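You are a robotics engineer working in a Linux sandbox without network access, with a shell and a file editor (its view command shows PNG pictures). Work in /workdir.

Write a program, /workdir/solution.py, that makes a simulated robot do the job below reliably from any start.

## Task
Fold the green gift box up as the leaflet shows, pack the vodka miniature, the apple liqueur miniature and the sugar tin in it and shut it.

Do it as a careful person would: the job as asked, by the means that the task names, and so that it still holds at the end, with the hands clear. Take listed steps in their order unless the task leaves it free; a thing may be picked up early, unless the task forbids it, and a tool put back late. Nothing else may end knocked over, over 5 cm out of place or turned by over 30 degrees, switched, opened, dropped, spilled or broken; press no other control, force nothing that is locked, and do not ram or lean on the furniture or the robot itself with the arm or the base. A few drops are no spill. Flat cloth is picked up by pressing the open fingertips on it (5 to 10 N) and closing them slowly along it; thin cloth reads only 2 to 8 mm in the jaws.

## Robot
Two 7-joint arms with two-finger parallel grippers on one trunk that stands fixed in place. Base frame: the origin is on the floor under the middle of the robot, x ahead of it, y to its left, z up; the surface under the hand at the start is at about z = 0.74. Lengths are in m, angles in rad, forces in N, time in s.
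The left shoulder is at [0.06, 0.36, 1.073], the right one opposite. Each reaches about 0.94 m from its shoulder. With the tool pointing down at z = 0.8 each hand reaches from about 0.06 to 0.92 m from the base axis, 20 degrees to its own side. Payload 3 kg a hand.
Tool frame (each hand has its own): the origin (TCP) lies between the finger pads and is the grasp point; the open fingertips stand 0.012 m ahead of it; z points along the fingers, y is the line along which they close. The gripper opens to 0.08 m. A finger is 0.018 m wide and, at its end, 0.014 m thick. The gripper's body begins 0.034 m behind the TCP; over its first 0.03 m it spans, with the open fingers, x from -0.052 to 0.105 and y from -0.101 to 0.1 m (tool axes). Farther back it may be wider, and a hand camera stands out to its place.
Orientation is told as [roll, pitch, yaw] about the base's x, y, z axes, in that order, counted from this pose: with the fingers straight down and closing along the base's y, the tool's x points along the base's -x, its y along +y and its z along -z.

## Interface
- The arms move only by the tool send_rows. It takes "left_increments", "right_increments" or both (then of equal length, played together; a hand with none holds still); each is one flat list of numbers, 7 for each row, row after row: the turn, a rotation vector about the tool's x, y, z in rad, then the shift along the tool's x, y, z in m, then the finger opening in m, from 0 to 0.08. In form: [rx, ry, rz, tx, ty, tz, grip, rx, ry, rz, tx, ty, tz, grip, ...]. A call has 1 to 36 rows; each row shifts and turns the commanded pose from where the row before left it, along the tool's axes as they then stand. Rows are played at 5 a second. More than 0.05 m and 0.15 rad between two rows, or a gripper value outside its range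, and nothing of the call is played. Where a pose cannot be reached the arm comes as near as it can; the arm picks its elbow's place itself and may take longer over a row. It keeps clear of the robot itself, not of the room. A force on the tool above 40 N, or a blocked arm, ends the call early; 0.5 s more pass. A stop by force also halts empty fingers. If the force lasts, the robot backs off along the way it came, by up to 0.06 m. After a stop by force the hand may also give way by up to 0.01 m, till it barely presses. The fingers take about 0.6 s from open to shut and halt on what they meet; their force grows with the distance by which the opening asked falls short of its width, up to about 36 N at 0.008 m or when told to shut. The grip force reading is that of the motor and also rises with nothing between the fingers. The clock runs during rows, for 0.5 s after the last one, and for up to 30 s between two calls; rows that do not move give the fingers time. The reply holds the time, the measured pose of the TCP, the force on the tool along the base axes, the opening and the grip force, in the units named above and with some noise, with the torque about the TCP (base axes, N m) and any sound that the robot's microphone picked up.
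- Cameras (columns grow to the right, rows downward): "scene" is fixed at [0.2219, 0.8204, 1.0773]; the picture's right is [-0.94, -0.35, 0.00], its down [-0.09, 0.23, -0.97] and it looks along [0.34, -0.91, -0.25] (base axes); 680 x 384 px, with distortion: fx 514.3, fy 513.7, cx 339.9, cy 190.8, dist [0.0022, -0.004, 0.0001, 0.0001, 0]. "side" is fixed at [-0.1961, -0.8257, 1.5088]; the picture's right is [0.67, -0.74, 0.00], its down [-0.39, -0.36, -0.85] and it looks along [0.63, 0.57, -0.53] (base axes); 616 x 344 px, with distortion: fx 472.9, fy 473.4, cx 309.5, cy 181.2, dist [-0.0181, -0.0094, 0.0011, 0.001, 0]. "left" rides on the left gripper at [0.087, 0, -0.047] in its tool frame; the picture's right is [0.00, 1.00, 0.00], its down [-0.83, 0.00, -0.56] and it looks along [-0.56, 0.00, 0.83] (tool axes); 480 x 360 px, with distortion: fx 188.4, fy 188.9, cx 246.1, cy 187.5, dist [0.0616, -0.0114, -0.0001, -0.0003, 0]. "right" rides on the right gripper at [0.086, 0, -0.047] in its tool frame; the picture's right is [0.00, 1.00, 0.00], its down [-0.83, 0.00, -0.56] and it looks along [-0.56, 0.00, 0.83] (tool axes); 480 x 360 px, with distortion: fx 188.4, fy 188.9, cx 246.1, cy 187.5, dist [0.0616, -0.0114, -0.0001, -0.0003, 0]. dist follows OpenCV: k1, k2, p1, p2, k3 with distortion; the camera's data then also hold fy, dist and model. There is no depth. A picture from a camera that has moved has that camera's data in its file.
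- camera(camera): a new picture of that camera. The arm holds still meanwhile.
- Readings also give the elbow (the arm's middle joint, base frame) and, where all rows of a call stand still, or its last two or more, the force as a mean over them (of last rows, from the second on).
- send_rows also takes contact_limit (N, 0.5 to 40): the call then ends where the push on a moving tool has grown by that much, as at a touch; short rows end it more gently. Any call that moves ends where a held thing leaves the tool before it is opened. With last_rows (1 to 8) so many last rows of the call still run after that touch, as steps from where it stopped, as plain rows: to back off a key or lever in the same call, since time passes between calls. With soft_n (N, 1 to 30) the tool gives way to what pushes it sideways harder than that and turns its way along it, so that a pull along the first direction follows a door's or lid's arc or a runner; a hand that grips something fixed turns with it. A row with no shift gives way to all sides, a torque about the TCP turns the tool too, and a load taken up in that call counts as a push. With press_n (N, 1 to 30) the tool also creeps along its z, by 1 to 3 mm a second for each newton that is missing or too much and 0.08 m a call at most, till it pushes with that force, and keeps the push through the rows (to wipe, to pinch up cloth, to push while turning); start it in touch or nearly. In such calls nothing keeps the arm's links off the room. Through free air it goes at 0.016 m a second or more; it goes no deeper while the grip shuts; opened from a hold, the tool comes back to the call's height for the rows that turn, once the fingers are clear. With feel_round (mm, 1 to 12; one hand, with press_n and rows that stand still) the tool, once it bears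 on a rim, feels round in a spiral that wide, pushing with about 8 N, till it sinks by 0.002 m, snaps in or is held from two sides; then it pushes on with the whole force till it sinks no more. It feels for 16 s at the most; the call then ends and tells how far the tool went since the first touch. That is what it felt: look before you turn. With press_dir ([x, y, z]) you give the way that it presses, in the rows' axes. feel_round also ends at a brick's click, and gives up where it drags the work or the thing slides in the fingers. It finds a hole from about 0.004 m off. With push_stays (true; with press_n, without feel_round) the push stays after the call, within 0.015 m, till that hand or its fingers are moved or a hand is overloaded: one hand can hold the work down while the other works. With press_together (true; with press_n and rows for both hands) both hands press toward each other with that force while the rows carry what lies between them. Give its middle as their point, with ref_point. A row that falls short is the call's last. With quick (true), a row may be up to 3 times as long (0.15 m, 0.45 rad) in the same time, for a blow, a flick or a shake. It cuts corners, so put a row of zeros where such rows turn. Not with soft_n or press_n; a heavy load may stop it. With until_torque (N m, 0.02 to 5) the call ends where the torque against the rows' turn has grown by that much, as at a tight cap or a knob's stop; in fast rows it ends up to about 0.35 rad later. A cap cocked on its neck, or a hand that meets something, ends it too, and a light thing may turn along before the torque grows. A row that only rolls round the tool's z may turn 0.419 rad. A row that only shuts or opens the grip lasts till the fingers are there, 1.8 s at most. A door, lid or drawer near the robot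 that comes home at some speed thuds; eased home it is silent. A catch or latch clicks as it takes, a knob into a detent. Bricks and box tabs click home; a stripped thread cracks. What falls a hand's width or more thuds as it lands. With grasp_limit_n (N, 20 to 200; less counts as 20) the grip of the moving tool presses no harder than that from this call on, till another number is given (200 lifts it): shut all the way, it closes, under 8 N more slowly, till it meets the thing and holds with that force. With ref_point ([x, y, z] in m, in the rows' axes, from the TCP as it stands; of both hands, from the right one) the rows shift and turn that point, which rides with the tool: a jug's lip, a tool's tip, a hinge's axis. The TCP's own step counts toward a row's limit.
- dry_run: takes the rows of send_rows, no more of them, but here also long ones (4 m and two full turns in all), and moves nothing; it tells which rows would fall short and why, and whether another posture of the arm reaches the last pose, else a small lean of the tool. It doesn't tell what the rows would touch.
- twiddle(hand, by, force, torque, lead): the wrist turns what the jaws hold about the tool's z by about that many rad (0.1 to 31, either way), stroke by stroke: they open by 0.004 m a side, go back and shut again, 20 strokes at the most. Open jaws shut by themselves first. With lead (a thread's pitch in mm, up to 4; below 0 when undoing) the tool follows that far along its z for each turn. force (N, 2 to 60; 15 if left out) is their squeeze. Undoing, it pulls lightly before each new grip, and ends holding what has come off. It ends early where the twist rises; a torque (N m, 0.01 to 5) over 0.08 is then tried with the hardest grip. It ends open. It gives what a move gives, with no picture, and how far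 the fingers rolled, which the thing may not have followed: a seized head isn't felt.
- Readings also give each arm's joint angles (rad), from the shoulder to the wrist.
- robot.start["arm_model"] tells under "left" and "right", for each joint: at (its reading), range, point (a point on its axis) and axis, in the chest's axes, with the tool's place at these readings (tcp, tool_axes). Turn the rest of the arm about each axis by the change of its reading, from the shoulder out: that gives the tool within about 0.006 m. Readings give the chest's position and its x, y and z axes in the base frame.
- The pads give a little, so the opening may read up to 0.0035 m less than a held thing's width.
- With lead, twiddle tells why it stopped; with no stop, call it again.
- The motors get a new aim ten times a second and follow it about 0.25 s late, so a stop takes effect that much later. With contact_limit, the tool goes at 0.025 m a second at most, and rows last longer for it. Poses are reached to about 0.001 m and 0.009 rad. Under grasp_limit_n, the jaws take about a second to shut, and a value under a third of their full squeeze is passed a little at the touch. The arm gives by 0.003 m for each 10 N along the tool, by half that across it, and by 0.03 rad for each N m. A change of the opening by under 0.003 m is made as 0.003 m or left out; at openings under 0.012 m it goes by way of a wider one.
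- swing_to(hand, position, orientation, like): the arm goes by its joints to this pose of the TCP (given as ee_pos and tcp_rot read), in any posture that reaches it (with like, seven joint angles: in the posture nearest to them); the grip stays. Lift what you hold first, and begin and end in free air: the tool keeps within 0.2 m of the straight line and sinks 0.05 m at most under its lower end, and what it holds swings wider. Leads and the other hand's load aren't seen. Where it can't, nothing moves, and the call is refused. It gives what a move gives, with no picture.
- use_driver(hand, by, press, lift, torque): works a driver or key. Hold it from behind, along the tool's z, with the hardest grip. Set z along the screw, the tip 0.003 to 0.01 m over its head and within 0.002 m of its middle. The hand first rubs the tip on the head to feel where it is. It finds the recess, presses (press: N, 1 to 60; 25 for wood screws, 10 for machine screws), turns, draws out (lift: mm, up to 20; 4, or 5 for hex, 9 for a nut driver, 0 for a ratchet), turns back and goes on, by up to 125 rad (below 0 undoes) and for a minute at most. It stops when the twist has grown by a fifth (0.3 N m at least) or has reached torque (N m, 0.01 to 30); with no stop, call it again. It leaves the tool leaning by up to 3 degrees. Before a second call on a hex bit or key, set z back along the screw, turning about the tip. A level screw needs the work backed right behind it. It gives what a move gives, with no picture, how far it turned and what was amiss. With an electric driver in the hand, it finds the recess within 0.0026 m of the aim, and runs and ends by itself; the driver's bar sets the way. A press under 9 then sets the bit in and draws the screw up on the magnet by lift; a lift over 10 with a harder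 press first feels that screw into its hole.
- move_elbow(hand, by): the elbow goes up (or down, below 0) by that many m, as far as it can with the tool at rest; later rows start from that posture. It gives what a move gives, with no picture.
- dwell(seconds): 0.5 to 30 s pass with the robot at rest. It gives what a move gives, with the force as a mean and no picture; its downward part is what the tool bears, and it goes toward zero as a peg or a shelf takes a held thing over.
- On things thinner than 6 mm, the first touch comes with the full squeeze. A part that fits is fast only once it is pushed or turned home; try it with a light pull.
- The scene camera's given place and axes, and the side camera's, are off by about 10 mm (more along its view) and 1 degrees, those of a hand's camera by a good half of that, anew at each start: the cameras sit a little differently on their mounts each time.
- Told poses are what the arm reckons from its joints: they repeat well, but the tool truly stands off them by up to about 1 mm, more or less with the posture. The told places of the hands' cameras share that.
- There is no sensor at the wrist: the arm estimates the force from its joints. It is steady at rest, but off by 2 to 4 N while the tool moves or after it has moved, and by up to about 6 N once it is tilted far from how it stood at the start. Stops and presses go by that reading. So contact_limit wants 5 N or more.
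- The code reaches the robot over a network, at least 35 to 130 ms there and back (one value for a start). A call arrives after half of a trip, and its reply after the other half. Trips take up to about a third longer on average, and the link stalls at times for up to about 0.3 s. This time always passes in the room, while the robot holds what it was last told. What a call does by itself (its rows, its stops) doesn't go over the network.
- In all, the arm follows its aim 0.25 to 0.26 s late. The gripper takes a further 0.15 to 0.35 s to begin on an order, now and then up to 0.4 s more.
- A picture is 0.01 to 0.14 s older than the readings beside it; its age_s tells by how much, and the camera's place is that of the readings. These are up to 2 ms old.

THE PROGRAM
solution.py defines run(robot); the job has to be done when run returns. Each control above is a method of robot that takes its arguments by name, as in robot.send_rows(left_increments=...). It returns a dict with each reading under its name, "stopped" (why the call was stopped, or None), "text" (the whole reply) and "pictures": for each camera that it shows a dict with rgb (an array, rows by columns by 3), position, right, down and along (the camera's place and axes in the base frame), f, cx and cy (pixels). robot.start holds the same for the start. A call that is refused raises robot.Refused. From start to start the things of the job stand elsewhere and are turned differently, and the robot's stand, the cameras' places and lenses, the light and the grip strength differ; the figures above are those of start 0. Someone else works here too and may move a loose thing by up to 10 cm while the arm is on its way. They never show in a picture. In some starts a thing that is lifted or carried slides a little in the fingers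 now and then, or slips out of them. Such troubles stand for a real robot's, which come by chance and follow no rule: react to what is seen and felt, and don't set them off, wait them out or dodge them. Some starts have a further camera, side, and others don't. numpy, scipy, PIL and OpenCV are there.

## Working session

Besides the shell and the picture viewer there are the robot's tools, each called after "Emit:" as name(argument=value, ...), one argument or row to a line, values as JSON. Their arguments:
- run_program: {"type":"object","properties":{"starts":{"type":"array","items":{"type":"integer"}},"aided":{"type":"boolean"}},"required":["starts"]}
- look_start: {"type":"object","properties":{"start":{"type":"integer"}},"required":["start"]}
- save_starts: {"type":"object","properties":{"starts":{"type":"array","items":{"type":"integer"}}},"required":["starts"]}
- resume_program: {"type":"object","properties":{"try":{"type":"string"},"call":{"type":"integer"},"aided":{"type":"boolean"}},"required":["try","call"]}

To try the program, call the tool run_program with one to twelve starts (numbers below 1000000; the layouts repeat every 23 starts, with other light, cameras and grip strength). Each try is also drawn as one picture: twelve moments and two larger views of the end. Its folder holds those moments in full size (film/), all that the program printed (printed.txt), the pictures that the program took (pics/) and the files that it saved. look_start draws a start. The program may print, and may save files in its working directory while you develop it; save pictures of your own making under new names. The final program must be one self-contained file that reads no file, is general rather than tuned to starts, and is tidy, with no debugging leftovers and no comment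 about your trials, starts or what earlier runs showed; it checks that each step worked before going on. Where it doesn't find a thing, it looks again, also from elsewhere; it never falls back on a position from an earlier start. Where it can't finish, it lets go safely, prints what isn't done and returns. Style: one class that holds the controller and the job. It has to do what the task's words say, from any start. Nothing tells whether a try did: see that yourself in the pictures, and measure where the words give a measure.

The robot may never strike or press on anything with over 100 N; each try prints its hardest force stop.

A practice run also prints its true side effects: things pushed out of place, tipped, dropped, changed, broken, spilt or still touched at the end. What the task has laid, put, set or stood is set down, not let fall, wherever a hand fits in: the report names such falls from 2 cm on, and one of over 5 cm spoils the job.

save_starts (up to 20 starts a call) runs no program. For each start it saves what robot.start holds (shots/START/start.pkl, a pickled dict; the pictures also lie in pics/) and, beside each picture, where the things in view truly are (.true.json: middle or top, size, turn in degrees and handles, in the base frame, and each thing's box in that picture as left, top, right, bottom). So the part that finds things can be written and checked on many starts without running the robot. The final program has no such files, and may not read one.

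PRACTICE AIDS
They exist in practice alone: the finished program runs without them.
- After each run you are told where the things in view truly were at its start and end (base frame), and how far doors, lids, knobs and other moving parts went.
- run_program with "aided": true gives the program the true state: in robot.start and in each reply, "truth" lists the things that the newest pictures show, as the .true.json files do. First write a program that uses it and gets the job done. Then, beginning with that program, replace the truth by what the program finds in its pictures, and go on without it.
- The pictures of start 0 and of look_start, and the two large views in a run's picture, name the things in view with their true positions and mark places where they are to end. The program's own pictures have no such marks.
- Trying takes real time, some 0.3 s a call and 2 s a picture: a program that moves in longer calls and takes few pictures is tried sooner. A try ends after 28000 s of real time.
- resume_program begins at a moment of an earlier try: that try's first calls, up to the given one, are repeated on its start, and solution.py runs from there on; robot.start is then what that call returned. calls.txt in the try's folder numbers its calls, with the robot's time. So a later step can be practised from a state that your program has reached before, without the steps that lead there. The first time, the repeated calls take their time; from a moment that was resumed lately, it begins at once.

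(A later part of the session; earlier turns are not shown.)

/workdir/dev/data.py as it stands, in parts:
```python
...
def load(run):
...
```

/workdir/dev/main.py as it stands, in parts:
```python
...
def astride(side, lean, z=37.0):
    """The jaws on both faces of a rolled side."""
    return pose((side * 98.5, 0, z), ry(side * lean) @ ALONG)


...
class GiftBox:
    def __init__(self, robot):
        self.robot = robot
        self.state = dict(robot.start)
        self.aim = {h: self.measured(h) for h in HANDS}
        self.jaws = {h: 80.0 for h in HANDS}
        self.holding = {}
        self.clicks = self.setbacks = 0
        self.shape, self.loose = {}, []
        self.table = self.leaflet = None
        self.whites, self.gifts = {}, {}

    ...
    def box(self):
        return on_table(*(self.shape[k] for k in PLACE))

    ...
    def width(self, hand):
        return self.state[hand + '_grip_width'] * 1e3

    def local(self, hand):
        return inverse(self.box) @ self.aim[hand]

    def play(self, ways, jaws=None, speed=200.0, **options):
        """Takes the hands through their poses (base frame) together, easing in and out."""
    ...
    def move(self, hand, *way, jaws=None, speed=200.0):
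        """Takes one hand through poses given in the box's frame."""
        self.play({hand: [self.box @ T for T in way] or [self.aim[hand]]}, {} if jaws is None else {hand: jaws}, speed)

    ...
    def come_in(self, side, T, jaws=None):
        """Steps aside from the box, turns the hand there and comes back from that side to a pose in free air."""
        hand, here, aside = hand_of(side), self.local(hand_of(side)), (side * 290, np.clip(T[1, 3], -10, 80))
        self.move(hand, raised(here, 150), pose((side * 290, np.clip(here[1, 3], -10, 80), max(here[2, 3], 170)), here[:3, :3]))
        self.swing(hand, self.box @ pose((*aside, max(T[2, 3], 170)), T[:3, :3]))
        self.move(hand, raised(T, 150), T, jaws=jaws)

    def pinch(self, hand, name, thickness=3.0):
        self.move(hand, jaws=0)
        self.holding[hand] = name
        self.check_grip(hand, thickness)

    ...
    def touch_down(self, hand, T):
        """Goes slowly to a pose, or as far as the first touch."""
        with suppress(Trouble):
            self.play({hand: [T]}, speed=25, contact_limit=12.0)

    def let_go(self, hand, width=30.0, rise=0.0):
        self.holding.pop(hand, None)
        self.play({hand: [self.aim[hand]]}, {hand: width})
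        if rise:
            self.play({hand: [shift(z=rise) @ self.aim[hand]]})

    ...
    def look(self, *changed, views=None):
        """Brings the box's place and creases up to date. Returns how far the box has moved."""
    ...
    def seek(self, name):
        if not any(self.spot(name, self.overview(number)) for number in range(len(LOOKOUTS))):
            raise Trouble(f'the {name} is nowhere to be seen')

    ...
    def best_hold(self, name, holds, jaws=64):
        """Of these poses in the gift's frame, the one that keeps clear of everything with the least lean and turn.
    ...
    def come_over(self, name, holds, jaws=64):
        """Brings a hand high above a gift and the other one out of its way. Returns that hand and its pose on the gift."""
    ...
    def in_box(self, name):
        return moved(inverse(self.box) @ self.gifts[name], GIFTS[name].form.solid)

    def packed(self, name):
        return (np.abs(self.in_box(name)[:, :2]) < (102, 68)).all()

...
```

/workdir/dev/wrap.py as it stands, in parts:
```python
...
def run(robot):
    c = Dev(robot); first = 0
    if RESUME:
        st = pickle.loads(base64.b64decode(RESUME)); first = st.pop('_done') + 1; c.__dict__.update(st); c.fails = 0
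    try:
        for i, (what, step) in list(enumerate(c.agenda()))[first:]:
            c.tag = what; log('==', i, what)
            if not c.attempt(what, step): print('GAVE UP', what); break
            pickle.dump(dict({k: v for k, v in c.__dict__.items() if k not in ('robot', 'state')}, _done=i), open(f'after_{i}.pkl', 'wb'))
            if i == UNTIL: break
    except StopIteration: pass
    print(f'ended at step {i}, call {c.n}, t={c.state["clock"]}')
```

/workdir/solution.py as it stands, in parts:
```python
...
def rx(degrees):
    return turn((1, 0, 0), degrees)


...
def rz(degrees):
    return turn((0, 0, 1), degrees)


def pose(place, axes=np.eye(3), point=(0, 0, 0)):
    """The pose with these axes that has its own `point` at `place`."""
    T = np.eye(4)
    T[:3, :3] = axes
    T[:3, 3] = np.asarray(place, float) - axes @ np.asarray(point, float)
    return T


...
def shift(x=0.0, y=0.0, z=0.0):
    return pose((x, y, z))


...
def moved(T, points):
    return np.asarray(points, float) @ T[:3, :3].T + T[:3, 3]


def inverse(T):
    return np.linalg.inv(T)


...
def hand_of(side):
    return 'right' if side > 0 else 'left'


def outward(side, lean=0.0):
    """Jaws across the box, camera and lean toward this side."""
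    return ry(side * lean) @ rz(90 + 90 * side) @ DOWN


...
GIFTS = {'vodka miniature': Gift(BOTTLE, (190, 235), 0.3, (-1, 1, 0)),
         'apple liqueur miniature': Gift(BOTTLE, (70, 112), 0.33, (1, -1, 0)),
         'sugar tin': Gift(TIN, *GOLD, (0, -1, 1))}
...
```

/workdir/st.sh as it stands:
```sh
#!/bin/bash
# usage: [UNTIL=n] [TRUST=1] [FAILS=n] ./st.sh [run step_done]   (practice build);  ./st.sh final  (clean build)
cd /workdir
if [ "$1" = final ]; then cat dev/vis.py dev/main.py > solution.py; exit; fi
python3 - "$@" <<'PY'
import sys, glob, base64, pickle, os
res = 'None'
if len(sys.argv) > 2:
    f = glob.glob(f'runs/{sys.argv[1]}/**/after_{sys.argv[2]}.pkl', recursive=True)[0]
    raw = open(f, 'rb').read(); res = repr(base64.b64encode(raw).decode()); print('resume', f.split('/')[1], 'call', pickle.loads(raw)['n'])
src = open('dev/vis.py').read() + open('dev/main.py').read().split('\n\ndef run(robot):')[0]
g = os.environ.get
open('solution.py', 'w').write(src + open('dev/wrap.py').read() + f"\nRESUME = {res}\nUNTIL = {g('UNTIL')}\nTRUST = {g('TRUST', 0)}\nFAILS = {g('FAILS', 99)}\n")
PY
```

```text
truly, parts that move: green gift box left wall top turns from 90 (shut) to 0 (open) degrees: 0 at the start, 0 to 98.3 on the way, 88.7 at the end; green gift box left outer wall turns from 90 (shut) to 0 (open) degrees: 0 at the start, 0 to 90.4 on the way, 89.6 at the end; green gift box left inner wall turns from 90 (shut) to 0 (open) degrees: 0 at the start, 0 to 119.2 on the way, 90.7 at the end; green gift box left back ear turns from 90 (shut) to 0 (open) degrees: 0 at the start, 0 to 147.7 on the way, 89.6 at the end; green gift box left front ear turns from 90 (shut) to 0 (open) degrees: -0 at the start, -23 to 144.6 on the way, 89.5 at the end; green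 gift box right inner wall turns from 90 (shut) to 0 (open) degrees: 0 at the start, 0 to 113.4 on the way, 90.7 at the end; green gift box right wall top turns from 90 (shut) to 0 (open) degrees: 0 at the start, 0 to 99.1 on the way, 88.6 at the end; green gift box right back ear turns from 90 (shut) to 0 (open) degrees: 0 at the start, 0 to 146.4 on the way, 89.5 at the end
The box is folded, packed and shut.

start 506: the program ran to its end; ended at 1057 s after 502 calls; force stops 0; side effects: none; picture: runs/106_start506/film.png
truly, at the start (base frame, m): green gift box middle [0.609, 0.087, 0.741], turned 177.0 degrees; vodka miniature middle [0.418, -0.301, 0.75], turned 7.0 degrees; green gift box inside top [0.609, 0.083, 0.743], turned 177.0 degrees; apple liqueur miniature middle [0.411, -0.168, 0.75], turned 66.0 degrees; sugar tin middle [0.715, 0.314, 0.749], turned -162.0 degrees; green gift box right front ear middle [0.486, 0.184, 0.741], turned to -0.0 degrees (shut 90.0, open 0.0); green gift box front wall middle [0.613, 0.179, 0.741], turned to 0.0 degrees (shut 90.0, open 0.0); green gift box right outer wall middle [0.474, 0.093, 0.741], turned to 0.0 degrees (shut 90.0, open 0.0); green gift box right wall top middle [0.439, 0.094, 0.741], turned to 0.0 degrees (shut 90.0, open 0.0); green gift box tuck flap middle [0.597, -0.185, 0.741], turned to -0.0 degrees (shut 90.0, open 0.0); green gift box right inner wall middle [0.405, 0.096, 0.741], turned to 0.0 degrees (shut 90.0, open 0.0); green gift box lid middle [0.6, -0.098, 0.741], turned to -0.0 degrees (shut 90.0, open 0.0); green gift box right back ear middle [0.477, 0.001, 0.741], turned to 0.0 degrees (shut 90.0, open 0.0); green gift box left lid wing middle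 [0.716, -0.104, 0.741], turned to 0.0 degrees (shut 90.0, open 0.0); green gift box right lid wing middle [0.485, -0.093, 0.741], turned to 0.0 degrees (shut 90.0, open 0.0); green gift box back wall middle [0.605, -0.006, 0.741], turned to -0.0 degrees (shut 90.0, open 0.0)
truly, at the end (base frame, m): green gift box middle [0.534, 0.109, 0.741], turned -93.0 degrees; vodka miniature middle [0.536, 0.158, 0.753], turned -93.0 degrees; green gift box inside top [0.538, 0.109, 0.743], turned -93.0 degrees; apple liqueur miniature middle [0.532, 0.061, 0.753], turned 85.0 degrees; sugar tin middle [0.533, 0.108, 0.752], turned -165.0 degrees; green gift box left wall top middle [0.54, 0.209, 0.804], turned to 90.6 degrees (shut 90.0, open 0.0); green gift box left outer wall middle [0.54, 0.213, 0.773], turned to 89.6 degrees (shut 90.0, open 0.0); green gift box left lid wing middle [0.539, 0.201, 0.779], turned to 89.9 degrees (shut 90.0, open 0.0); green gift box left front ear middle [0.505, 0.211, 0.772], turned to 89.5 degrees (shut 90.0, open 0.0); green gift box left inner wall middle [0.539, 0.206, 0.773], turned to 88.8 degrees (shut 90.0, open 0.0); green gift box left back ear middle [0.573, 0.208, 0.771], turned to 89.6 degrees (shut 90.0, open 0.0); green gift box lid middle [0.535, 0.109, 0.802], turned to 91.1 degrees (shut 90.0, open 0.0); green gift box right wall top middle [0.529, 0.009, 0.805], turned to 88.5 degrees (shut 90.0, open 0.0); green gift box tuck flap middle [0.476, 0.112, 0.772], turned to 88.5 degrees (shut 90.0, open 0.0); green gift box front wall middle [0.473, 0.113, 0.773], turned to 89.3 degrees (shut 90.0, open 0.0); green gift box back wall middle [0.595, 0.106, 0.773], turned to 91.1 degrees (shut 90.0, open 0.0)
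truly, parts that move: green gift box right front ear turns from 90 (shut) to 0 (open) degrees: -0 at the start, -27.8 to 144.1 on the way, 89.5 at the end; green gift box front wall turns from 90 (shut) to 0 (open) degrees: 0 at the start, 0 to 148.2 on the way, 89.3 at the end; green gift box right outer wall turns from 90 (shut) to 0 (open) degrees: 0 at the start, 0 to 90.4 on the way, 89.6 at the end; green gift box right wall top turns from 90 (shut) to 0 (open) degrees: 0 at the start, 0 to 99.1 on the way, 88.5 at the end; green gift box tuck flap turns from 90 (shut) to 0 (open) degrees: -0 at the start, -1.8 to 108.8 on the way, 88.5 at the end; green gift box right inner wall turns from 90 (shut) to 0 (open) degrees: 0 at the start, 0 to 116.2 on the way, 90.9 at the end; green gift box lid turns from 90 (shut) to 0 (open) degrees: -0 at the start, -4.5 to 91.1 on the way, 91.1 at the end; green gift box right back ear turns from 90 (shut) to 0 (open) degrees: 0 at the start, 0 to 147.8 on the way, 89.5 at the end
The box is folded, packed and shut.

start 507: the program ran to its end; ended at 977 s after 455 calls; force stops 0; side effects: none; picture: runs/106_start507/film.png
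truly, at the start (base frame, m): green gift box middle [0.481, 0.027, 0.741], turned -110.0 degrees; vodka miniature middle [0.438, -0.273, 0.75], turned -91.0 degrees; green gift box inside top [0.484, 0.026, 0.743], turned -110.0 degrees; apple liqueur miniature middle [0.665, -0.229, 0.75], turned 94.0 degrees; sugar tin middle [0.6, 0.349, 0.749], turned 74.0 degrees; green gift box left inner wall middle [0.549, 0.22, 0.741], turned to 0.0 degrees (shut 90.0, open 0.0); green gift box left wall top middle [0.538, 0.187, 0.741], turned to 0.0 degrees (shut 90.0, open 0.0); green gift box right inner wall middle [0.412, -0.165, 0.741], turned to 0.0 degrees (shut 90.0, open 0.0); green gift box left outer wall middle [0.526, 0.155, 0.741], turned to 0.0 degrees (shut 90.0, open 0.0); green gift box right back ear middle [0.524, -0.123, 0.741], turned to 0.0 degrees (shut 90.0, open 0.0); green gift box left back ear middle [0.61, 0.117, 0.741], turned to 0.0 degrees (shut 90.0, open 0.0); green gift box right wall top middle [0.424, -0.133, 0.741], turned to 0.0 degrees (shut 90.0, open 0.0); green gift box right lid wing middle [0.617, -0.143, 0.741], turned to 0.0 degrees (shut 90.0, open 0.0); green gift box right outer wall middle [0.435, -0.1, 0.741], turned to 0.0 degrees (shut 90.0, open 0.0); green gift box left front ear middle [0.437, 0.178, 0.741], turned to -0.0 degrees (shut 90.0, open 0.0); green gift box left lid wing middle [0.694, 0.074, 0.741], turned to 0.0 degrees (shut 90.0, open 0.0)
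truly, at the end (base frame, m): green gift box middle [0.476, 0.028, 0.741], turned -89.0 degrees; vodka miniature middle [0.476, 0.078, 0.753], turned -87.0 degrees; green gift box inside top [0.48, 0.029, 0.743], turned -89.0 degrees; apple liqueur miniature middle [0.479, -0.02, 0.753], turned 92.0 degrees; sugar tin middle [0.477, 0.026, 0.752], turned 75.0 degrees; green gift box left wall top middle [0.474, 0.129, 0.805], turned to 88.6 degrees (shut 90.0, open 0.0); green gift box left outer wall middle [0.474, 0.132, 0.773], turned to 89.6 degrees (shut 90.0, open 0.0); green gift box left lid wing middle [0.475, 0.12, 0.779], turned to 91.1 degrees (shut 90.0, open 0.0); green gift box left inner wall middle [0.474, 0.125, 0.774], turned to 90.7 degrees (shut 90.0, open 0.0); green gift box left front ear middle [0.44, 0.128, 0.772], turned to 89.5 degrees (shut 90.0, open 0.0); green gift box left back ear middle [0.508, 0.129, 0.771], turned to 89.6 degrees (shut 90.0, open 0.0); green gift box lid middle [0.477, 0.028, 0.802], turned to 91.1 degrees (shut 90.0, open 0.0); green gift box right wall top middle [0.479, -0.072, 0.805], turned to 89.4 degrees (shut 90.0, open 0.0); green gift box tuck flap middle [0.418, 0.027, 0.772], turned to 88.5 degrees (shut 90.0, open 0.0); green gift box front wall middle [0.415, 0.027, 0.773], turned to 89.2 degrees (shut 90.0, open 0.0); green gift box back wall middle [0.537, 0.03, 0.773], turned to 91.1 degrees (shut 90.0, open 0.0)
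truly, parts that move: green gift box left inner wall turns from 90 (shut) to 0 (open) degrees: 0 at the start, 0 to 113.4 on the way, 90.7 at the end; green gift box left wall top turns from 90 (shut) to 0 (open) degrees: 0 at the start, 0 to 99.4 on the way, 88.6 at the end; green gift box right inner wall turns from 90 (shut) to 0 (open) degrees: 0 at the start, 0 to 112.2 on the way, 89.9 at the end; green gift box left outer wall turns from 90 (shut) to 0 (open) degrees: 0 at the start, 0 to 90.4 on the way, 89.6 at the end; green gift box right back ear turns from 90 (shut) to 0 (open) degrees: 0 at the start, 0 to 146.6 on the way, 89.5 at the end; green gift box left back ear turns from 90 (shut) to 0 (open) degrees: 0 at the start, 0 to 147.2 on the way, 89.6 at the end; green gift box right wall top turns from 90 (shut) to 0 (open) degrees: 0 at the start, 0 to 99.1 on the way, 89.4 at the end; green gift box right lid wing turns from 90 (shut) to 0 (open) degrees: 0 at the start, 0 to 151.5 on the way, 89.5 at the end
The box is folded, packed and shut.

start 508: the program ran to its end; ended at 959 s after 452 calls; force stops 0; side effects: none; picture: runs/106_start508/film.png
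truly, at the start (base frame, m): green gift box middle [0.47, 0.023, 0.741], turned -105.0 degrees; vodka miniature middle [0.373, -0.278, 0.75], turned 15.0 degrees; green gift box inside top [0.474, 0.022, 0.743], turned -105.0 degrees; apple liqueur miniature middle [0.631, -0.281, 0.75], turned -87.0 degrees; sugar tin middle [0.729, 0.198, 0.749], turned 7.0 degrees; green gift box left back ear middle [0.592, 0.122, 0.741], turned to 0.0 degrees (shut 90.0, open 0.0); green gift box left wall top middle [0.514, 0.187, 0.741], turned to 0.0 degrees (shut 90.0, open 0.0); green gift box left outer wall middle [0.505, 0.154, 0.741], turned to 0.0 degrees (shut 90.0, open 0.0); green gift box left inner wall middle [0.523, 0.22, 0.741], turned to 0.0 degrees (shut 90.0, open 0.0); green gift box left lid wing middle [0.679, 0.086, 0.741], turned to 0.0 degrees (shut 90.0, open 0.0); green gift box back wall middle [0.56, -0.001, 0.741], turned to -0.0 degrees (shut 90.0, open 0.0); green gift box right inner wall middle [0.416, -0.173, 0.741], turned to 0.0 degrees (shut 90.0, open 0.0); green gift box left front ear middle [0.415, 0.17, 0.741], turned to -0.0 degrees (shut 90.0, open 0.0); green gift box lid middle [0.648, -0.025, 0.741], turned to -0.0 degrees (shut 90.0, open 0.0); green gift box right back ear middle [0.525, -0.124, 0.741], turned to 0.0 degrees (shut 90.0, open 0.0); green gift box right wall top middle [0.425, -0.14, 0.741], turned to 0.0 degrees (shut 90.0, open 0.0)
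truly, at the end (base frame, m): green gift box middle [0.475, -0.004, 0.741], turned -86.0 degrees; vodka miniature middle [0.47, 0.045, 0.753], turned -84.0 degrees; green gift box inside top [0.479, -0.004, 0.743], turned -86.0 degrees; apple liqueur miniature middle [0.478, -0.052, 0.753], turned -85.0 degrees; sugar tin middle [0.474, -0.006, 0.752], turned 11.0 degrees; green gift box left wall top middle [0.467, 0.096, 0.804], turned to 91.0 degrees (shut 90.0, open 0.0); green gift box left outer wall middle [0.467, 0.099, 0.773], turned to 89.6 degrees (shut 90.0, open 0.0); green gift box left lid wing middle [0.468, 0.088, 0.779], turned to 89.3 degrees (shut 90.0, open 0.0); green gift box left front ear middle [0.433, 0.093, 0.772], turned to 89.5 degrees (shut 90.0, open 0.0); green gift box left inner wall middle [0.467, 0.092, 0.773], turned to 88.4 degrees (shut 90.0, open 0.0); green gift box left back ear middle [0.5, 0.098, 0.771], turned to 89.6 degrees (shut 90.0, open 0.0); green gift box lid middle [0.475, -0.004, 0.802], turned to 91.1 degrees (shut 90.0, open 0.0); green gift box right wall top middle [0.482, -0.104, 0.804], turned to 90.9 degrees (shut 90.0, open 0.0); green gift box tuck flap middle [0.416, -0.009, 0.772], turned to 88.5 degrees (shut 90.0, open 0.0); green gift box front wall middle [0.413, -0.009, 0.773], turned to 89.2 degrees (shut 90.0, open 0.0); green gift box back wall middle [0.535, 0.0, 0.773], turned to 91.1 degrees (shut 90.0, open 0.0)
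truly, parts that move: green gift box left back ear turns from 90 (shut) to 0 (open) degrees: 0 at the start, 0 to 146.5 on the way, 89.6 at the end; green gift box left wall top turns from 90 (shut) to 0 (open) degrees: 0 at the start, 0 to 99.2 on the way, 91 at the end; green gift box left outer wall turns from 90 (shut) to 0 (open) degrees: 0 at the start, 0 to 90.4 on the way, 89.6 at the end; green gift box left inner wall turns from 90 (shut) to 0 (open) degrees: 0 at the start, 0 to 117.6 on the way, 88.4 at the end; green gift box left lid wing turns from 90 (shut) to 0 (open) degrees: 0 at the start, 0 to 151 on the way, 89.3 at the end; green gift box back wall turns from 90 (shut) to 0 (open) degrees: -0 at the start, -0 to 92.4 on the way, 91.1 at the end; green gift box right inner wall turns from 90 (shut) to 0 (open) degrees: 0 at the start, 0 to 111.8 on the way, 88.4 at the end; green gift box left front ear turns from 90 (shut) to 0 (open) degrees: -0 at the start, -31 to 145.3 on the way, 89.5 at the end
The box is folded, packed and shut.

start 509: the program ran to its end; ended at 1064 s after 515 calls; force stops 0; side effects: none; picture: runs/106_start509/film.png
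truly, at the start (base frame, m): green gift box middle [0.383, -0.113, 0.741], turned -93.0 degrees; vodka miniature middle [0.303, -0.418, 0.75], turned 75.0 degrees; green gift box inside top [0.387, -0.114, 0.743], turned -93.0 degrees; apple liqueur miniature middle [0.514, -0.389, 0.75], turned 63.0 degrees; sugar tin middle [0.583, 0.087, 0.749], turned -23.0 degrees; green gift box left lid wing middle [0.573, -0.007, 0.741], turned to 0.0 degrees (shut 90.0, open 0.0); green gift box left back ear middle [0.48, 0.01, 0.741], turned to 0.0 degrees (shut 90.0, open 0.0); green gift box right inner wall middle [0.373, -0.317, 0.741], turned to 0.0 degrees (shut 90.0, open 0.0); green gift box lid middle [0.567, -0.122, 0.741], turned to -0.0 degrees (shut 90.0, open 0.0); green gift box right wall top middle [0.375, -0.283, 0.741], turned to 0.0 degrees (shut 90.0, open 0.0); green gift box tuck flap middle [0.655, -0.126, 0.741], turned to -0.0 degrees (shut 90.0, open 0.0); green gift box back wall middle [0.476, -0.118, 0.741], turned to -0.0 degrees (shut 90.0, open 0.0); green gift box left wall top middle [0.391, 0.056, 0.741], turned to 0.0 degrees (shut 90.0, open 0.0); green gift box left outer wall middle [0.389, 0.021, 0.741], turned to 0.0 degrees (shut 90.0, open 0.0); green gift box right back ear middle [0.468, -0.245, 0.741], turned to 0.0 degrees (shut 90.0, open 0.0); green gift box left inner wall middle [0.392, 0.091, 0.741], turned to 0.0 degrees (shut 90.0, open 0.0)
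truly, at the end (base frame, m): green gift box middle [0.452, 0.051, 0.741], turned -84.0 degrees; vodka miniature middle [0.448, 0.1, 0.753], turned 97.0 degrees; green gift box inside top [0.456, 0.051, 0.743], turned -84.0 degrees; apple liqueur miniature middle [0.458, 0.004, 0.753], turned 96.0 degrees; sugar tin middle [0.453, 0.05, 0.752], turned -17.0 degrees; green gift box left wall top middle [0.442, 0.15, 0.805], turned to 88.1 degrees (shut 90.0, open 0.0); green gift box left outer wall middle [0.442, 0.154, 0.773], turned to 89.6 degrees (shut 90.0, open 0.0); green gift box left lid wing middle [0.443, 0.142, 0.779], turned to 89.6 degrees (shut 90.0, open 0.0); green gift box left inner wall middle [0.443, 0.147, 0.774], turned to 91.3 degrees (shut 90.0, open 0.0); green gift box left front ear middle [0.408, 0.147, 0.772], turned to 89.5 degrees (shut 90.0, open 0.0); green gift box left back ear middle [0.476, 0.154, 0.771], turned to 89.6 degrees (shut 90.0, open 0.0); green gift box right wall top middle [0.462, -0.049, 0.805], turned to 88.5 degrees (shut 90.0, open 0.0); green gift box lid middle [0.453, 0.051, 0.802], turned to 91.0 degrees (shut 90.0, open 0.0); green gift box tuck flap middle [0.394, 0.045, 0.772], turned to 88.5 degrees (shut 90.0, open 0.0); green gift box front wall middle [0.391, 0.045, 0.773], turned to 89.2 degrees (shut 90.0, open 0.0); green gift box back wall middle [0.513, 0.057, 0.773], turned to 91.2 degrees (shut 90.0, open 0.0)
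truly, parts that move: green gift box left lid wing turns from 90 (shut) to 0 (open) degrees: 0 at the start, 0 to 151.6 on the way, 89.6 at the end; green gift box left back ear turns from 90 (shut) to 0 (open) degrees: 0 at the start, 0 to 146.8 on the way, 89.6 at the end; green gift box right inner wall turns from 90 (shut) to 0 (open) degrees: 0 at the start, 0 to 117 on the way, 90.8 at the end; green gift box lid turns from 90 (shut) to 0 (open) degrees: -0 at the start, -4.9 to 91.1 on the way, 91 at the end; green gift box right wall top turns from 90 (shut) to 0 (open) degrees: 0 at the start, 0 to 99.1 on the way, 88.5 at the end; green gift box tuck flap turns from 90 (shut) to 0 (open) degrees: -0 at the start, -1.9 to 112.9 on the way, 88.5 at the end; green gift box back wall turns from 90 (shut) to 0 (open) degrees: -0 at the start, -0 to 92.8 on the way, 91.2 at the end; green gift box left wall top turns from 90 (shut) to 0 (open) degrees: 0 at the start, 0 to 99 on the way, 88.1 at the end
The box is folded, packed and shut.
```

```bash
cd /workdir && sed -n '/^def clearance/,/^def eased/p;/^def strain/,/^def watching/p;/^def grips_on/,/^KEPT/p' dev/main.py && sed -n '/    def card(self)/,/    def tuck_grip/p' dev/main.py && sed -n '/^def fit_gift/,$p' dev/vis.py; sed -n '310,391p' runs/106_start39977/calls.txt | awk '{printf "%s:%s ", $1,substr($4,1,2)}'
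```

```text
def grips_on(name, leaning):
    """The grips on a gift in its own frame, each with its lowest fingertip corner just off the table or higher."""
    leans = product((0, -13, 13), (0, -20, 20)) if leaning else [(0, 0)]
    grips = [grip @ pose((0, 0, 0), rx(roll) @ ry(pitch)) for roll, pitch in leans for grip in GIFTS[name].form.grips]
    return [raised(grip, np.abs(grip[2, :3]) @ (9, 46, 13)) for grip in grips]


KEPT = 0.6  # the share of a fold that a crease keeps once it has been held for some seconds
    def card(self):
        poses = placed(self.shape)[RIM_PANEL]
        return np.einsum('nij,nj->ni', poses[:, :3, :2], RIM_POINT) + poses[:, :3, 3]

    def best_hold(self, name, holds, jaws=64):
        """Of these poses in the gift's frame, the one that keeps clear of everything with the least lean and turn.
        Returns by how much it fails to, the hand and the pose."""
        def rating(hold):
            way = [shift(z=z) @ self.gifts[name] @ hold for z in (0, 35, 70, 160, 310)]
            return max(max(3 * (6 - clearance(T, jaws, obstacles)), strain(hand, T)) for T in way), 6 * np.hypot(*hold[2, :2]) + way[0][0, 0]

        others = [moved(T, GIFTS[other].form.solid) for other, T in self.gifts.items() if other != name]
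        obstacles = np.concatenate([self.card(), moved(self.leaflet, TENT), *others])
        hand = 'left' if self.gifts[name][1, 3] > self.shape['y'] else 'right'
        best = min(holds, key=rating)
        return rating(best)[0], hand, best

    def come_over(self, name, holds, jaws=64):
        """Brings a hand high above a gift and the other one out of its way. Returns that hand and its pose on the gift."""
        fault, hand, hold = self.best_hold(name, holds, jaws)
        if fault > 20:
            raise Trouble(f'there is no room for a hand at the {name}')
        idle = 1 if hand == 'left' else -1
        self.fly(hand_of(idle), pose((500, self.shape['y'] - idle * 420, 0), rz(60 * idle) @ DOWN))
        self.fly(hand, self.gifts[name] @ hold)
        return hand, hold

    def pick(self, name, leaning=False):
        """Takes a gift off the table. Returns the hand and the gift's pose in it."""
        hand, grip = self.come_over(name, grips_on(name, leaning))
        for height in (180, 70, 45, 110, 70):
            expected, target = self.gifts[name], self.gifts[name] @ grip
            above = shift(z=height) @ target
            self.play({hand: [raised(above, self.aim[hand][2, 3]), above]}, {hand: 80})
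            seen = self.spot(name, self.views(hand))
            grip = min(grip, hinge(grip[:3, 3], rz(180)) @ grip, key=lambda other: apart(target, self.gifts[name] @ other, 50))
            if apart(target, self.gifts[name] @ grip, 50) > 35:
                raise Trouble(f'the {name} is no longer where it was')
            if seen and height < 120 and apart(expected, self.gifts[name], 50) < 8:
                break
        else:
            raise Trouble(f'the {name} is not clearly seen')
        self.play({hand: [shift(z=z) @ self.gifts[name] @ grip for z in (35, 0)]}, {hand: 64}, speed=80)
        self.pinch(hand, name, GIFTS[name].form.width)
        self.play({hand: [shift(z=35) @ self.aim[hand]]})
        return hand, inverse(grip)

    def in_hand(self, hand, held):
        """Where the gift lies in the hand now, since it may have slid or tipped between the pads."""
        name = self.holding[hand]
        found = fit_gift(GIFTS[name], self.views(hand), self.shape, self.whites,
                         lambda x, z, pitch: self.measured(hand) @ pose((x, 0, z), ry(pitch)) @ held, [(0, 0, 0)], (2, 2, 4))
        return held if found is None else inverse(self.measured(hand)) @ found

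    def set_down(self, hand, held, place, axes, lowest):
        """Lowers the gift until it touches down with its middle over a place, lets go and rises."""
        form = GIFTS[self.holding[hand]].form
        bottom = moved(pose((0, 0, 0), axes) @ held, form.solid)[:, 2].min()
        down = raised(pose(place - (*(axes @ held[:3, 3])[:2], bottom), axes), lowest)
        self.play({hand: [raised(down, self.aim[hand][2, 3]), shift(z=26) @ down]})
        self.check_grip(hand, form.width)
        self.touch_down(hand, down)
        self.let_go(hand, self.width(hand) + 9)
        out = self.aim[hand] @ shift(z=-30)
        self.play({hand: [out, shift(z=70) @ out]})

    def draw_out(self, name):
        """Slides a gift that lies too near the box for any grip off to the side, under the corner of a fingertip."""
        top = GIFTS[name].form.solid[:, 2].max()
        presses = [pose((6, -6 * s, top - 3.5), outward(1, 20) @ rx(4 * s), (9, 14 * s, 12)) for s in SIDES]
        hand, press = self.come_over(name, [pose((0, 0, 0), rz(yaw)) @ T for T in presses for yaw in range(0, 360, 10)], 0)
        start = inverse(self.box) @ self.gifts[name] @ press
        self.move(hand, shift(z=35) @ start, jaws=0)
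        self.touch_down(hand, self.box @ start)
        self.move(hand, shift(x=np.sign(start[0, 3]) * 235 - start[0, 3]) @ self.local(hand), speed=50)
        self.seek(name)

    def put_aside(self, name, keep_off, distance):
        """Lays a gift on the nearest free part of the table that is this far from some points."""
        hand, held = self.pick(name, leaning=True)
        spots = moved(self.table, [(x, y, 0) for x in range(70, 560, 10) for y in range(45, 1200, 10)])
        others = [T[:3, 3] for other, T in self.gifts.items() if other != name]
        axes = rz(-yaw_of(self.aim[hand] @ pose((0, 0, 0), DOWN))) @ self.aim[hand][:3, :3]
        faults = [least - cKDTree(np.array(points)[:, :2]).query(spots[:, :2])[0]
                  for points, least in ((keep_off, distance), (moved(self.leaflet, TENT), 120), (others, 115))]
        wrists = [spots - 207 * T[:3, 2] - SHOULDERS[hand] for T in (self.aim[hand], axes, DOWN)]
        faults += [np.abs(np.hypot(*wrist.T[:2]) - 510) - 170 for wrist in wrists]
        spot = spots[np.argmin(20 * np.max(faults, axis=0, initial=0) + np.linalg.norm(spots - self.gifts[name][:3, 3], axis=1))]
        self.play({hand: [pose((*spot[:2], self.aim[hand][2, 3]), self.aim[hand][:3, :3])]})
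        self.set_down(hand, self.in_hand(hand, held), spot, axes, TABLE + inverse(held)[2, 3])
        self.play({hand: [pose(spot + (0, 0, 125), DOWN)]})
        if not self.spot(name, self.views(hand)):
            raise Trouble(f'the {name} is not where it was laid')

    def in_box(self, name):
        return moved(inverse(self.box) @ self.gifts[name], GIFTS[name].form.solid)

    def packed(self, name):
        return (np.abs(self.in_box(name)[:, :2]) < (102, 68)).all()

    def free_slot(self, name):
        """Which of the three places side by side in the box the other gifts leave most free."""
        x, y, _ = np.concatenate([self.in_box(other) for other in GIFTS if other != name]).T
        return min(GIFTS[name].slots, key=lambda slot: np.sum((np.abs(x - 50 * slot) < 23) & (np.abs(y) < 60)))

    def pack(self, name):
        self.seek(name)
        self.look()
        if self.packed(name):
            return
        if self.best_hold(name, grips_on(name, True))[0] > 10:
            self.draw_out(name)
        if self.best_hold(name, grips_on(name, False))[0] > 0:
            self.put_aside(name, self.card(), 135)
        hand, held = self.pick(name)
        slot, here = self.free_slot(name), self.local(hand)
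        out = np.sign(here[0, 3]) * 275
        detour = [pose((out, here[1, 3], here[2, 3]), here[:3, :3]), pose((out, 0, here[2, 3]), here[:3, :3])]
        self.move(hand, *detour, pose((out, -15, here[2, 3]), ALONG), pose((0.8 * out, -15, 108), ALONG))
        self.look()
        held, axes = self.in_hand(hand, held), self.box[:3, :3] @ ry(-12 * slot) @ ALONG
        self.set_down(hand, held, moved(self.box, (50 * slot, 3 * abs(slot), 4)), axes, TABLE + (26 if slot else 36))
        self.move(hand, pose((50 * slot, -15, 150), ALONG), jaws=80)
        if not self.spot(name, self.views(hand), 3) or not self.packed(name):
            raise Trouble(f'the {name} is not seen in the box')

    # ------------------------------------------------------------------ shutting

    def tuck_grip(self, side, out=0.0, **angles):
def fit_gift(gift, views, shape, whites, posed, starts, strides):
    """The pose posed(*values) in which the gift covers its colour best, or None if no view shows enough of it there."""
    eyes, gains = [eye_of(view, shape) for view in views], []
    for view, eye in zip(views, eyes):
        points, clear = ground(view, eye, posed(*starts[0])[2, 3] - TABLE + 15)
        for j, P in enumerate(placed(shape)):
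            met, gap = crossing(j, P, eye, points)
            clear &= ~(met & (gap < 0))
        white, loss = whites[view['name']], -0.5 * clear.repeat(4, 0).repeat(4, 1)
        colour = tinted(view, white, gift.hues, gift.saturation)
        colour, dark = colour | glare_in(view, white, colour), view['rgb'].sum(-1) < 0.75 * white.sum()
        gains.append([np.where(colour, 1, loss), np.where(colour | dark, 0.6 * colour + 0.4 * dark, loss), -3 * loss * tinted(view, white, *GOLD)])

    def covered(values):
        T = posed(*values)
        for view, eye, (on_body, on_label, on_cap) in zip(views, eyes, gains):
            body, label, cap = (silhouette(on_body.shape, [cv2.convexHull(np.float32(project(view, eye, moved(T, part))))[:, 0] for part in parts])
                                for parts in ([gift.form.body], gift.form.labels, gift.form.caps))
            yield on_body[body > label], on_label[label > 0], on_cap[cap > body]

    best = climb(lambda values: sum(part.sum() for parts in covered(values) for part in parts), starts, strides)[1]
    return posed(*best) if any((body > 0).sum() > 0.3 * len(body) + 12 for body, *_ in covered(best)) else None


def find_gift(gift, views, shape, table, whites, z=0.0):
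    """The pose of a gift that lies at this height above the table, or None."""
    spots = []
    for view in views:
        behind, points = (ground(view, eye_of(view, shape), height)[0] for height in (0, z + 12))
        spots += list(points[on_top(table, behind) & (blocks(tinted(view, whites[view['name']], gift.hues, gift.saturation)) > 0.4), :2])
    if len(spots) < 4:
        return None
    spots = np.array(spots[::len(spots) // 500 + 1])
    near = np.linalg.norm(spots[:, None] - spots, axis=2) < np.ptp(gift.form.body[:, 1])
    middle = spots[near[near.sum(1).argmax()]].mean(0)
    centred = shift(y=-(gift.form.body[:, 1].max() + gift.form.body[:, 1].min()) / 2, z=z)
    starts = [(*middle, yaw) for yaw in gift.form.yaws]
    return fit_gift(gift, views, shape, whites, lambda *place: on_table(*place) @ centred, starts, (8, 8, 16 if len(starts) > 1 else 0))


# ---------------------------------------------------------------------- making room

HUB = shift(y=46)
SHOULDERS = {'left': np.array([60, 360, 1073]), 'right': np.array([60, -360, 1073])}
STAND = np.array([(165, y, TABLE) for y in range(-500, 500, 20)])
TENT = np.array([(x, y, 275 - 2.75 * abs(x - 100)) for x in steps(0, 200, 8) for y in steps(-212, 212, 18)])
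TENT_FOOT = TENT[(TENT[:, 0] == 0) | (np.abs(TENT[:, 1]) == 212)]
GAP_MAP = 2 * cv2.distanceTransform(1 - silhouette((400, 400), [(np.array(p[3]) - HUB[:2, 3]) / 2 + 200 for p in PANELS.values()]), cv2.DIST_L2, 5)


def gaps(places, points):
    """How near the flat blank comes to these points with its hub at each of these places."""
    c, s = polar(places[:, 2])[..., None]
    dx, dy = np.moveaxis(points[:, :2] - places[:, None, :2], -1, 0)
    row, column = np.clip(np.array([c * dy - s * dx, c * dx + s * dy]) / 2 + 200.5, 0, 399).astype(int)
    return GAP_MAP[row, column].min(1)


def along_route(route):
    return np.concatenate([np.linspace(a, b, int(np.abs((b - a) / (10, 10, 2)).max()) + 2) for a, b in zip(route, route[1:])])


def plan_route(start, table, leaflet, gifts):
    """The places of the hub on the way to where both arms work well, and the gifts that lie in that way."""
    room = np.r_[STAND, moved(leaflet, TENT_FOOT)]
    solids = {name: moved(T, GIFTS[name].form.solid) for name, T in gifts.items()}

    def overhang(places, points):
        corners = np.array([moved(inverse(table) @ on_table(*place), points) for place in places])
        return np.maximum(-corners[..., :2].min((1, 2)), 0)

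    def bother(name):
        return 4 if GIFTS[name].form is BOTTLE else 1

    goals = np.array([(x, y, yaw) for x in range(420, 580, 8) for y in range(-60, 240, 10) for yaw in (-93, -90, -87, -84)], float)
    cost = (((goals - (510, 50, -89)) / (60, 90, 8)) ** 2).sum(1) + np.linalg.norm(goals[:, :2] - start[:2], axis=1) / 200
    cost += np.maximum(20 - gaps(goals, room), 0) ** 2 / 20 + overhang(goals, at_height(both([(200, -135), (200, 0)]), 0))
    for side in SIDES:
        wrists = np.array([moved(on_table(*place), (side * 200, -140, 0)) for place in goals]) - SHOULDERS[hand_of(side)]
        cost += np.maximum(300 - np.hypot(wrists[:, 0], wrists[:, 1]), 0) / 8
    goal = goals[np.argmin(cost + sum(bother(name) * (gaps(goals, solid) < 40) for name, solid in solids.items()))]

    def in_the_way(places):
        spaces = {name: gaps(places, solid) for name, solid in solids.items()}
        return [name for name, space in spaces.items() if space[1:].min() <= np.clip(space[0] - 3, 0, 10) or space[-1] < 40]

    def effort(route):
        places = along_route(route)
        space = gaps(places, room)
        return (sum(map(bother, in_the_way(places))) + max(min(space[0], 15) - space.min(), 0) + overhang(route[1:], DRUM * 5).max()
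                + np.linalg.norm(np.diff(route[:, :2], axis=0), axis=1).sum() / 400 + len(route) / 10)

    pivots = [start[:2] + (x, y) for x in range(-120, 121, 20) for y in range(-100, 261, 20)]
    start = np.r_[start[:2], goal[2] + wrap(start[2] - goal[2])]
    route = min([np.array([start, goal])] + [np.array([start, (*p, start[2]), (*p, goal[2]), goal]) for p in pivots if p[1] < 260], key=effort)
    return route, in_the_way(along_route(route))


def clearance(T, width, points):
    local = moved(inverse(T), points)
    return min(np.maximum(low - local, local - high).max(1).min() for low, high in hand_parts(width))


def eased(hand, T):
    """This pose, leaning away from the shoulder about the fingertips if the wrist would come too near it."""
    x, y, z = moved(T, (0, 0, -207)) - SHOULDERS[hand]
    lean = np.clip(296 - np.hypot(x, y), 0, 50) / 3.5 if -115 < z < 110 else 0
    return hinge(moved(T, (0, 0, 12)), turn((-y, x, 0) / np.hypot(x, y), lean)) @ T if lean > 1 else T


def inward_yaw(hand, T):
    return yaw_of(T @ pose((0, 0, 0), DOWN)) * (1 if hand == 'right' else -1)


def strain(hand, T):
    """How far this pose lies outside what the arm reaches with ease, in mm and degrees."""
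    x, y, z = moved(T, (0, 0, -207)) - SHOULDERS[hand]
    yaw = inward_yaw(hand, T)
    return max(305 - np.hypot(x, y), np.hypot(np.hypot(x, y) - 88, z) - 700, -60 - yaw, yaw - 170, 0)
310:sw 311:sw 312:se 313:ca 314:se 315:ca 316:se 317:se 318:se 319:se 320:ca 321:se 322:se 323:se 324:se 325:se 326:ca 327:sw 328:se 329:sw 330:se 331:ca 332:se 333:ca 334:se 335:se 336:se 337:se 338:dw 339:se 340:se 341:se 342:sw 343:sw 344:se 345:ca 346:ca 347:ca 348:ca 349:sw 350:sw 351:se 352:ca 353:se 354:ca 355:se 356:se 357:se 358:se 359:ca 360:ca 361:ca 362:se 363:dw 364:se 365:se 366:se 367:sw 368:sw 369:se 370:ca 371:ca 372:ca 373:ca 374:sw 375:sw 376:ca 377:ca 378:ca 379:ca 380:sw 381:sw 382:ca 383:ca 384:ca 385:ca 386:sw 387:sw 388:ca 389:ca 390:ca 391:ca 
```

```bash
cd /workdir && python3 - <<'E'
import cv2,glob,numpy as np
d='runs/106_start39977'
fs=[f for f in sorted(glob.glob(d+'/pics/*.png'),key=lambda f:int(f.split('/')[-1].split('_')[0])) if '/000_' not in f]
r=[f for f in fs if 'right' in f][-4:]
cv2.imwrite('v/m.png',np.hstack([cv2.imread(f) for f in (r[0],r[3])]))
E
```

```text
(no output)
```

View /workdir/v/m.png

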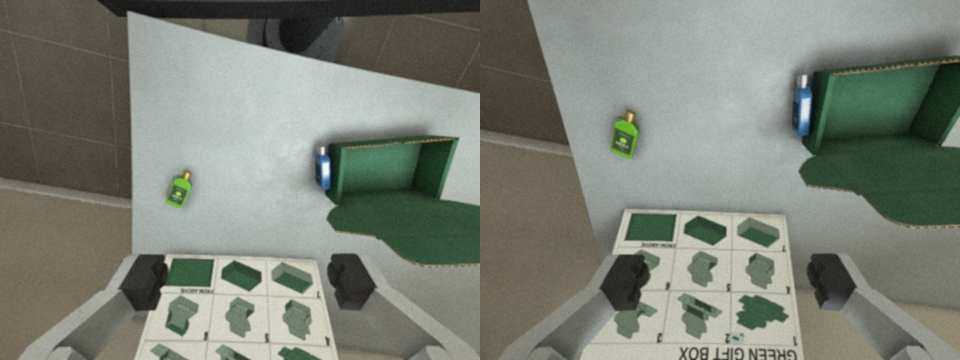

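```bash
cd /workdir && sed -n '/^def watching/,/^def corner/p;/^def astride/,/^def on_inner_wall/p' dev/main.py && sed -n '/    def hold_wall/,/    def overbend_tuck/p;/    def fold_wing/,/    def hold_wall/p' dev/main.py && grep -n "wing" dev/vis.py | cut -c1-200; grep -l "draw_out" runs/*/*/log.txt runs/*/log.txt 2>/dev/null
```

```text
def watching(side):
    return pose((side * 225, -10, 170), outward(side, 18))


def corner(side, x, y, z):
def astride(side, lean, z=37.0):
    """The jaws on both faces of a rolled side."""
    return pose((side * 98.5, 0, z), ry(side * lean) @ ALONG)


def on_inner_wall(wall, top, along):
    def fold_wing(self, side):
        wing, holder = hand_of(side) + ' wing', hand_of(-side)
        self.watch(wing, 'lid')
        self.hold_tuck(-side)
        self.crease(wing, 76, 91, partial(self.overbend_wing, side))
        self.let_go(holder, 40, 70)

    def hold_wall(self):
    def hold_wall(self):
        down = pose((-105, 0, 66), outward(-1, 38), (-3, 0, 12))
        self.move('left', shift(x=-40, z=40) @ down, shift(x=-10, z=15) @ down, shift(z=4) @ down, jaws=70)
        self.move('left', shift(z=-7) @ down, speed=15)

    def leave_wall(self):
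        self.move('left', self.local('left') @ shift(z=-60), watching(-1))

    def overbend_tuck(self, target):
132:    wing = [(92, 128), (100, 128.8), (110, 133.3), (119, 139.9), (128.7, 150.6), (136.6, 161.6), (146.4, 178.5), (146.4, 218.7), (92, 238.1)]
146:                ('wing', 'lid', 92, wing)):
478:    """The leaflet's frame, from its nine green drawings: the origin in the middle of its front foot, x toward its back."""
480:    drawings = [moved(SHEET @ shift(u, v), at_height(both([(half, -30), (half, 30)]), 0)) for u in (-137, 0, 137) for v, half in rows]
485:    return on_table(*search(views, shape, drawings, masks, range(640, 1000, 25), range(-40, 41, 8), 0.3))
runs/084_start219/log.txt
```

```bash
cd /workdir && python3 - <<'E'
s=open('dev/main.py').read()
def rep(a,b):
    global s
    assert s.count(a)==1,(a,s.count(a)); s=s.replace(a,b)
rep("""        self.clicks = self.setbacks = 0
        self.shape, self.loose""","""        self.clicks = self.setbacks = self.slid = 0
        self.shape, self.loose""")
rep("""        self.pinch(hand, name, GIFTS[name].form.width)
        self.play({hand: [shift(z=35) @ self.aim[hand]]})
        return hand, inverse(grip)
""","""        try:
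            self.pinch(hand, name, GIFTS[name].form.width)
        except Trouble:
            if 15 < self.width(hand) < 25:
                self.lay_flat(hand)
            raise
        self.play({hand: [shift(z=35) @ self.aim[hand]]})
        return hand, inverse(grip)

    def lay_flat(self, hand):
        \"\"\"Tips a gift that stands on its edge between the fingers onto its face, away from the box.\"\"\"
        self.let_go(hand, 80, 32)
        here = self.local(hand)
        self.move(hand, shift(*np.copysign(55, here[:2, 1] @ here[:2, 3]) * here[:2, 1]) @ here, speed=40)
""")
rep('''        """Slides a gift that lies too near the box for any grip off to the side, under the corner of a fingertip."""
        top = GIFTS[name].form.solid[:, 2].max()
        presses = [pose((6, -6 * s, top - 3.5), outward(1, 20) @ rx(4 * s), (9, 14 * s, 12)) for s in SIDES]
        hand, press = self.come_over(name, [pose((0, 0, 0), rz(yaw)) @ T for T in presses for yaw in range(0, 360, 10)], 0)
        start = inverse(self.box) @ self.gifts[name] @ press
        self.move(hand, shift(z=35) @ start, jaws=0)
        self.touch_down(hand, self.box @ start)
        self.move(hand, shift(x=np.sign(start[0, 3]) * 235 - start[0, 3]) @ self.local(hand), speed=50)
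        self.seek(name)
''','''        """Slides a gift that lies too near the box for any grip off to the side, under the corner of a fingertip.
        Where not even that fits, the box makes way."""
        top = GIFTS[name].form.solid[:, 2].max()
        presses = [pose((0, 0, 0), rz(yaw)) @ pose((6, -6 * s, top - 3.5), outward(1, 20) @ rx(4 * s), (9, 14 * s, 12))
                   for s in SIDES for yaw in range(0, 360, 10)]
        x = self.in_box(name)[:, 0].mean()
        if self.best_hold(name, presses, 0)[0] > 20 and 105 < abs(x) < 215:
            self.slide_box(x - np.copysign(235, x))
        else:
            hand, press = self.come_over(name, presses, 0)
            start = inverse(self.box) @ self.gifts[name] @ press
            self.move(hand, shift(z=35) @ start, jaws=0)
            self.touch_down(hand, self.box @ start)
            self.move(hand, shift(x=np.sign(start[0, 3]) * 235 - start[0, 3]) @ self.local(hand), speed=50)
        self.seek(name)

    def slide_box(self, by):
        """Slides the box along its length, by the side that goes ahead."""
        side = int(np.sign(by))
        hand = hand_of(side)
        self.come_in(side, astride(side, 0, 130), jaws=50)
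        self.look()
        self.move(hand, astride(side, 0, 90), astride(side, 0, 50), speed=80)
        self.pinch(hand, f'{hand} side', 10)
        self.move(hand, shift(x=by) @ self.local(hand), speed=60)
        self.shape['x'], self.shape['y'], _ = moved(self.box, (by, 0, 0))
        self.slid += by
        self.let_go(hand, 50, 80)
        self.look()
''')
rep("""        self.look()
        if self.packed(name):
            return
        if self.best_hold""","""        self.look()
        if not self.packed(name):
            self.put_in(name)
        if self.slid:
            self.slide_box(-self.slid)

    def put_in(self, name):
        if self.best_hold""")
open('dev/main.py','w').write(s)
import pickle,glob,os
a=pickle.load(open(glob.glob('runs/105_start39977/**/after_1.pkl',recursive=True)[0],'rb'))
f=sorted(glob.glob('runs/09[01]*/**/after_7.pkl',recursive=True))[0]; b=pickle.load(open(f,'rb'))
print(f,{k:round(float(v)) for k,v in b['shape'].items() if k not in a['shape']},b['loose'])
a['shape'].update({k:v for k,v in b['shape'].items() if k not in a['shape']},x=463.,y=67.,yaw=-86.); a['loose']=b['loose']; a['_done']=7; a.pop('aim'); a['jaws']={'left':80.,'right':80.}; a['truth']={}
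os.makedirs('runs/fake39977',exist_ok=True); pickle.dump(a,open('runs/fake39977/after_7.pkl','wb'))
E
./st.sh fake39977 7 && sed -i 's/^    try:\n        for i, (what/XX/; s/c.__dict__.update(st); c.fails = 0/c.__dict__.update(st); c.fails = 0; c.jaws = {h: min(c.width(h), 79.0) for h in HANDS}/' solution.py
```

```text
runs/090_start299/after_7.pkl {'front': 91, 'left front ear': 90, 'right front ear': 90, 'back': 88, 'left back ear': 90, 'right back ear': 90, 'right wall': 90, 'right top': 90, 'right inner': 90, 'left wall': 90, 'left top': 90, 'left inner': 90} ['front', 'back']
resume fake39977 call 67
```

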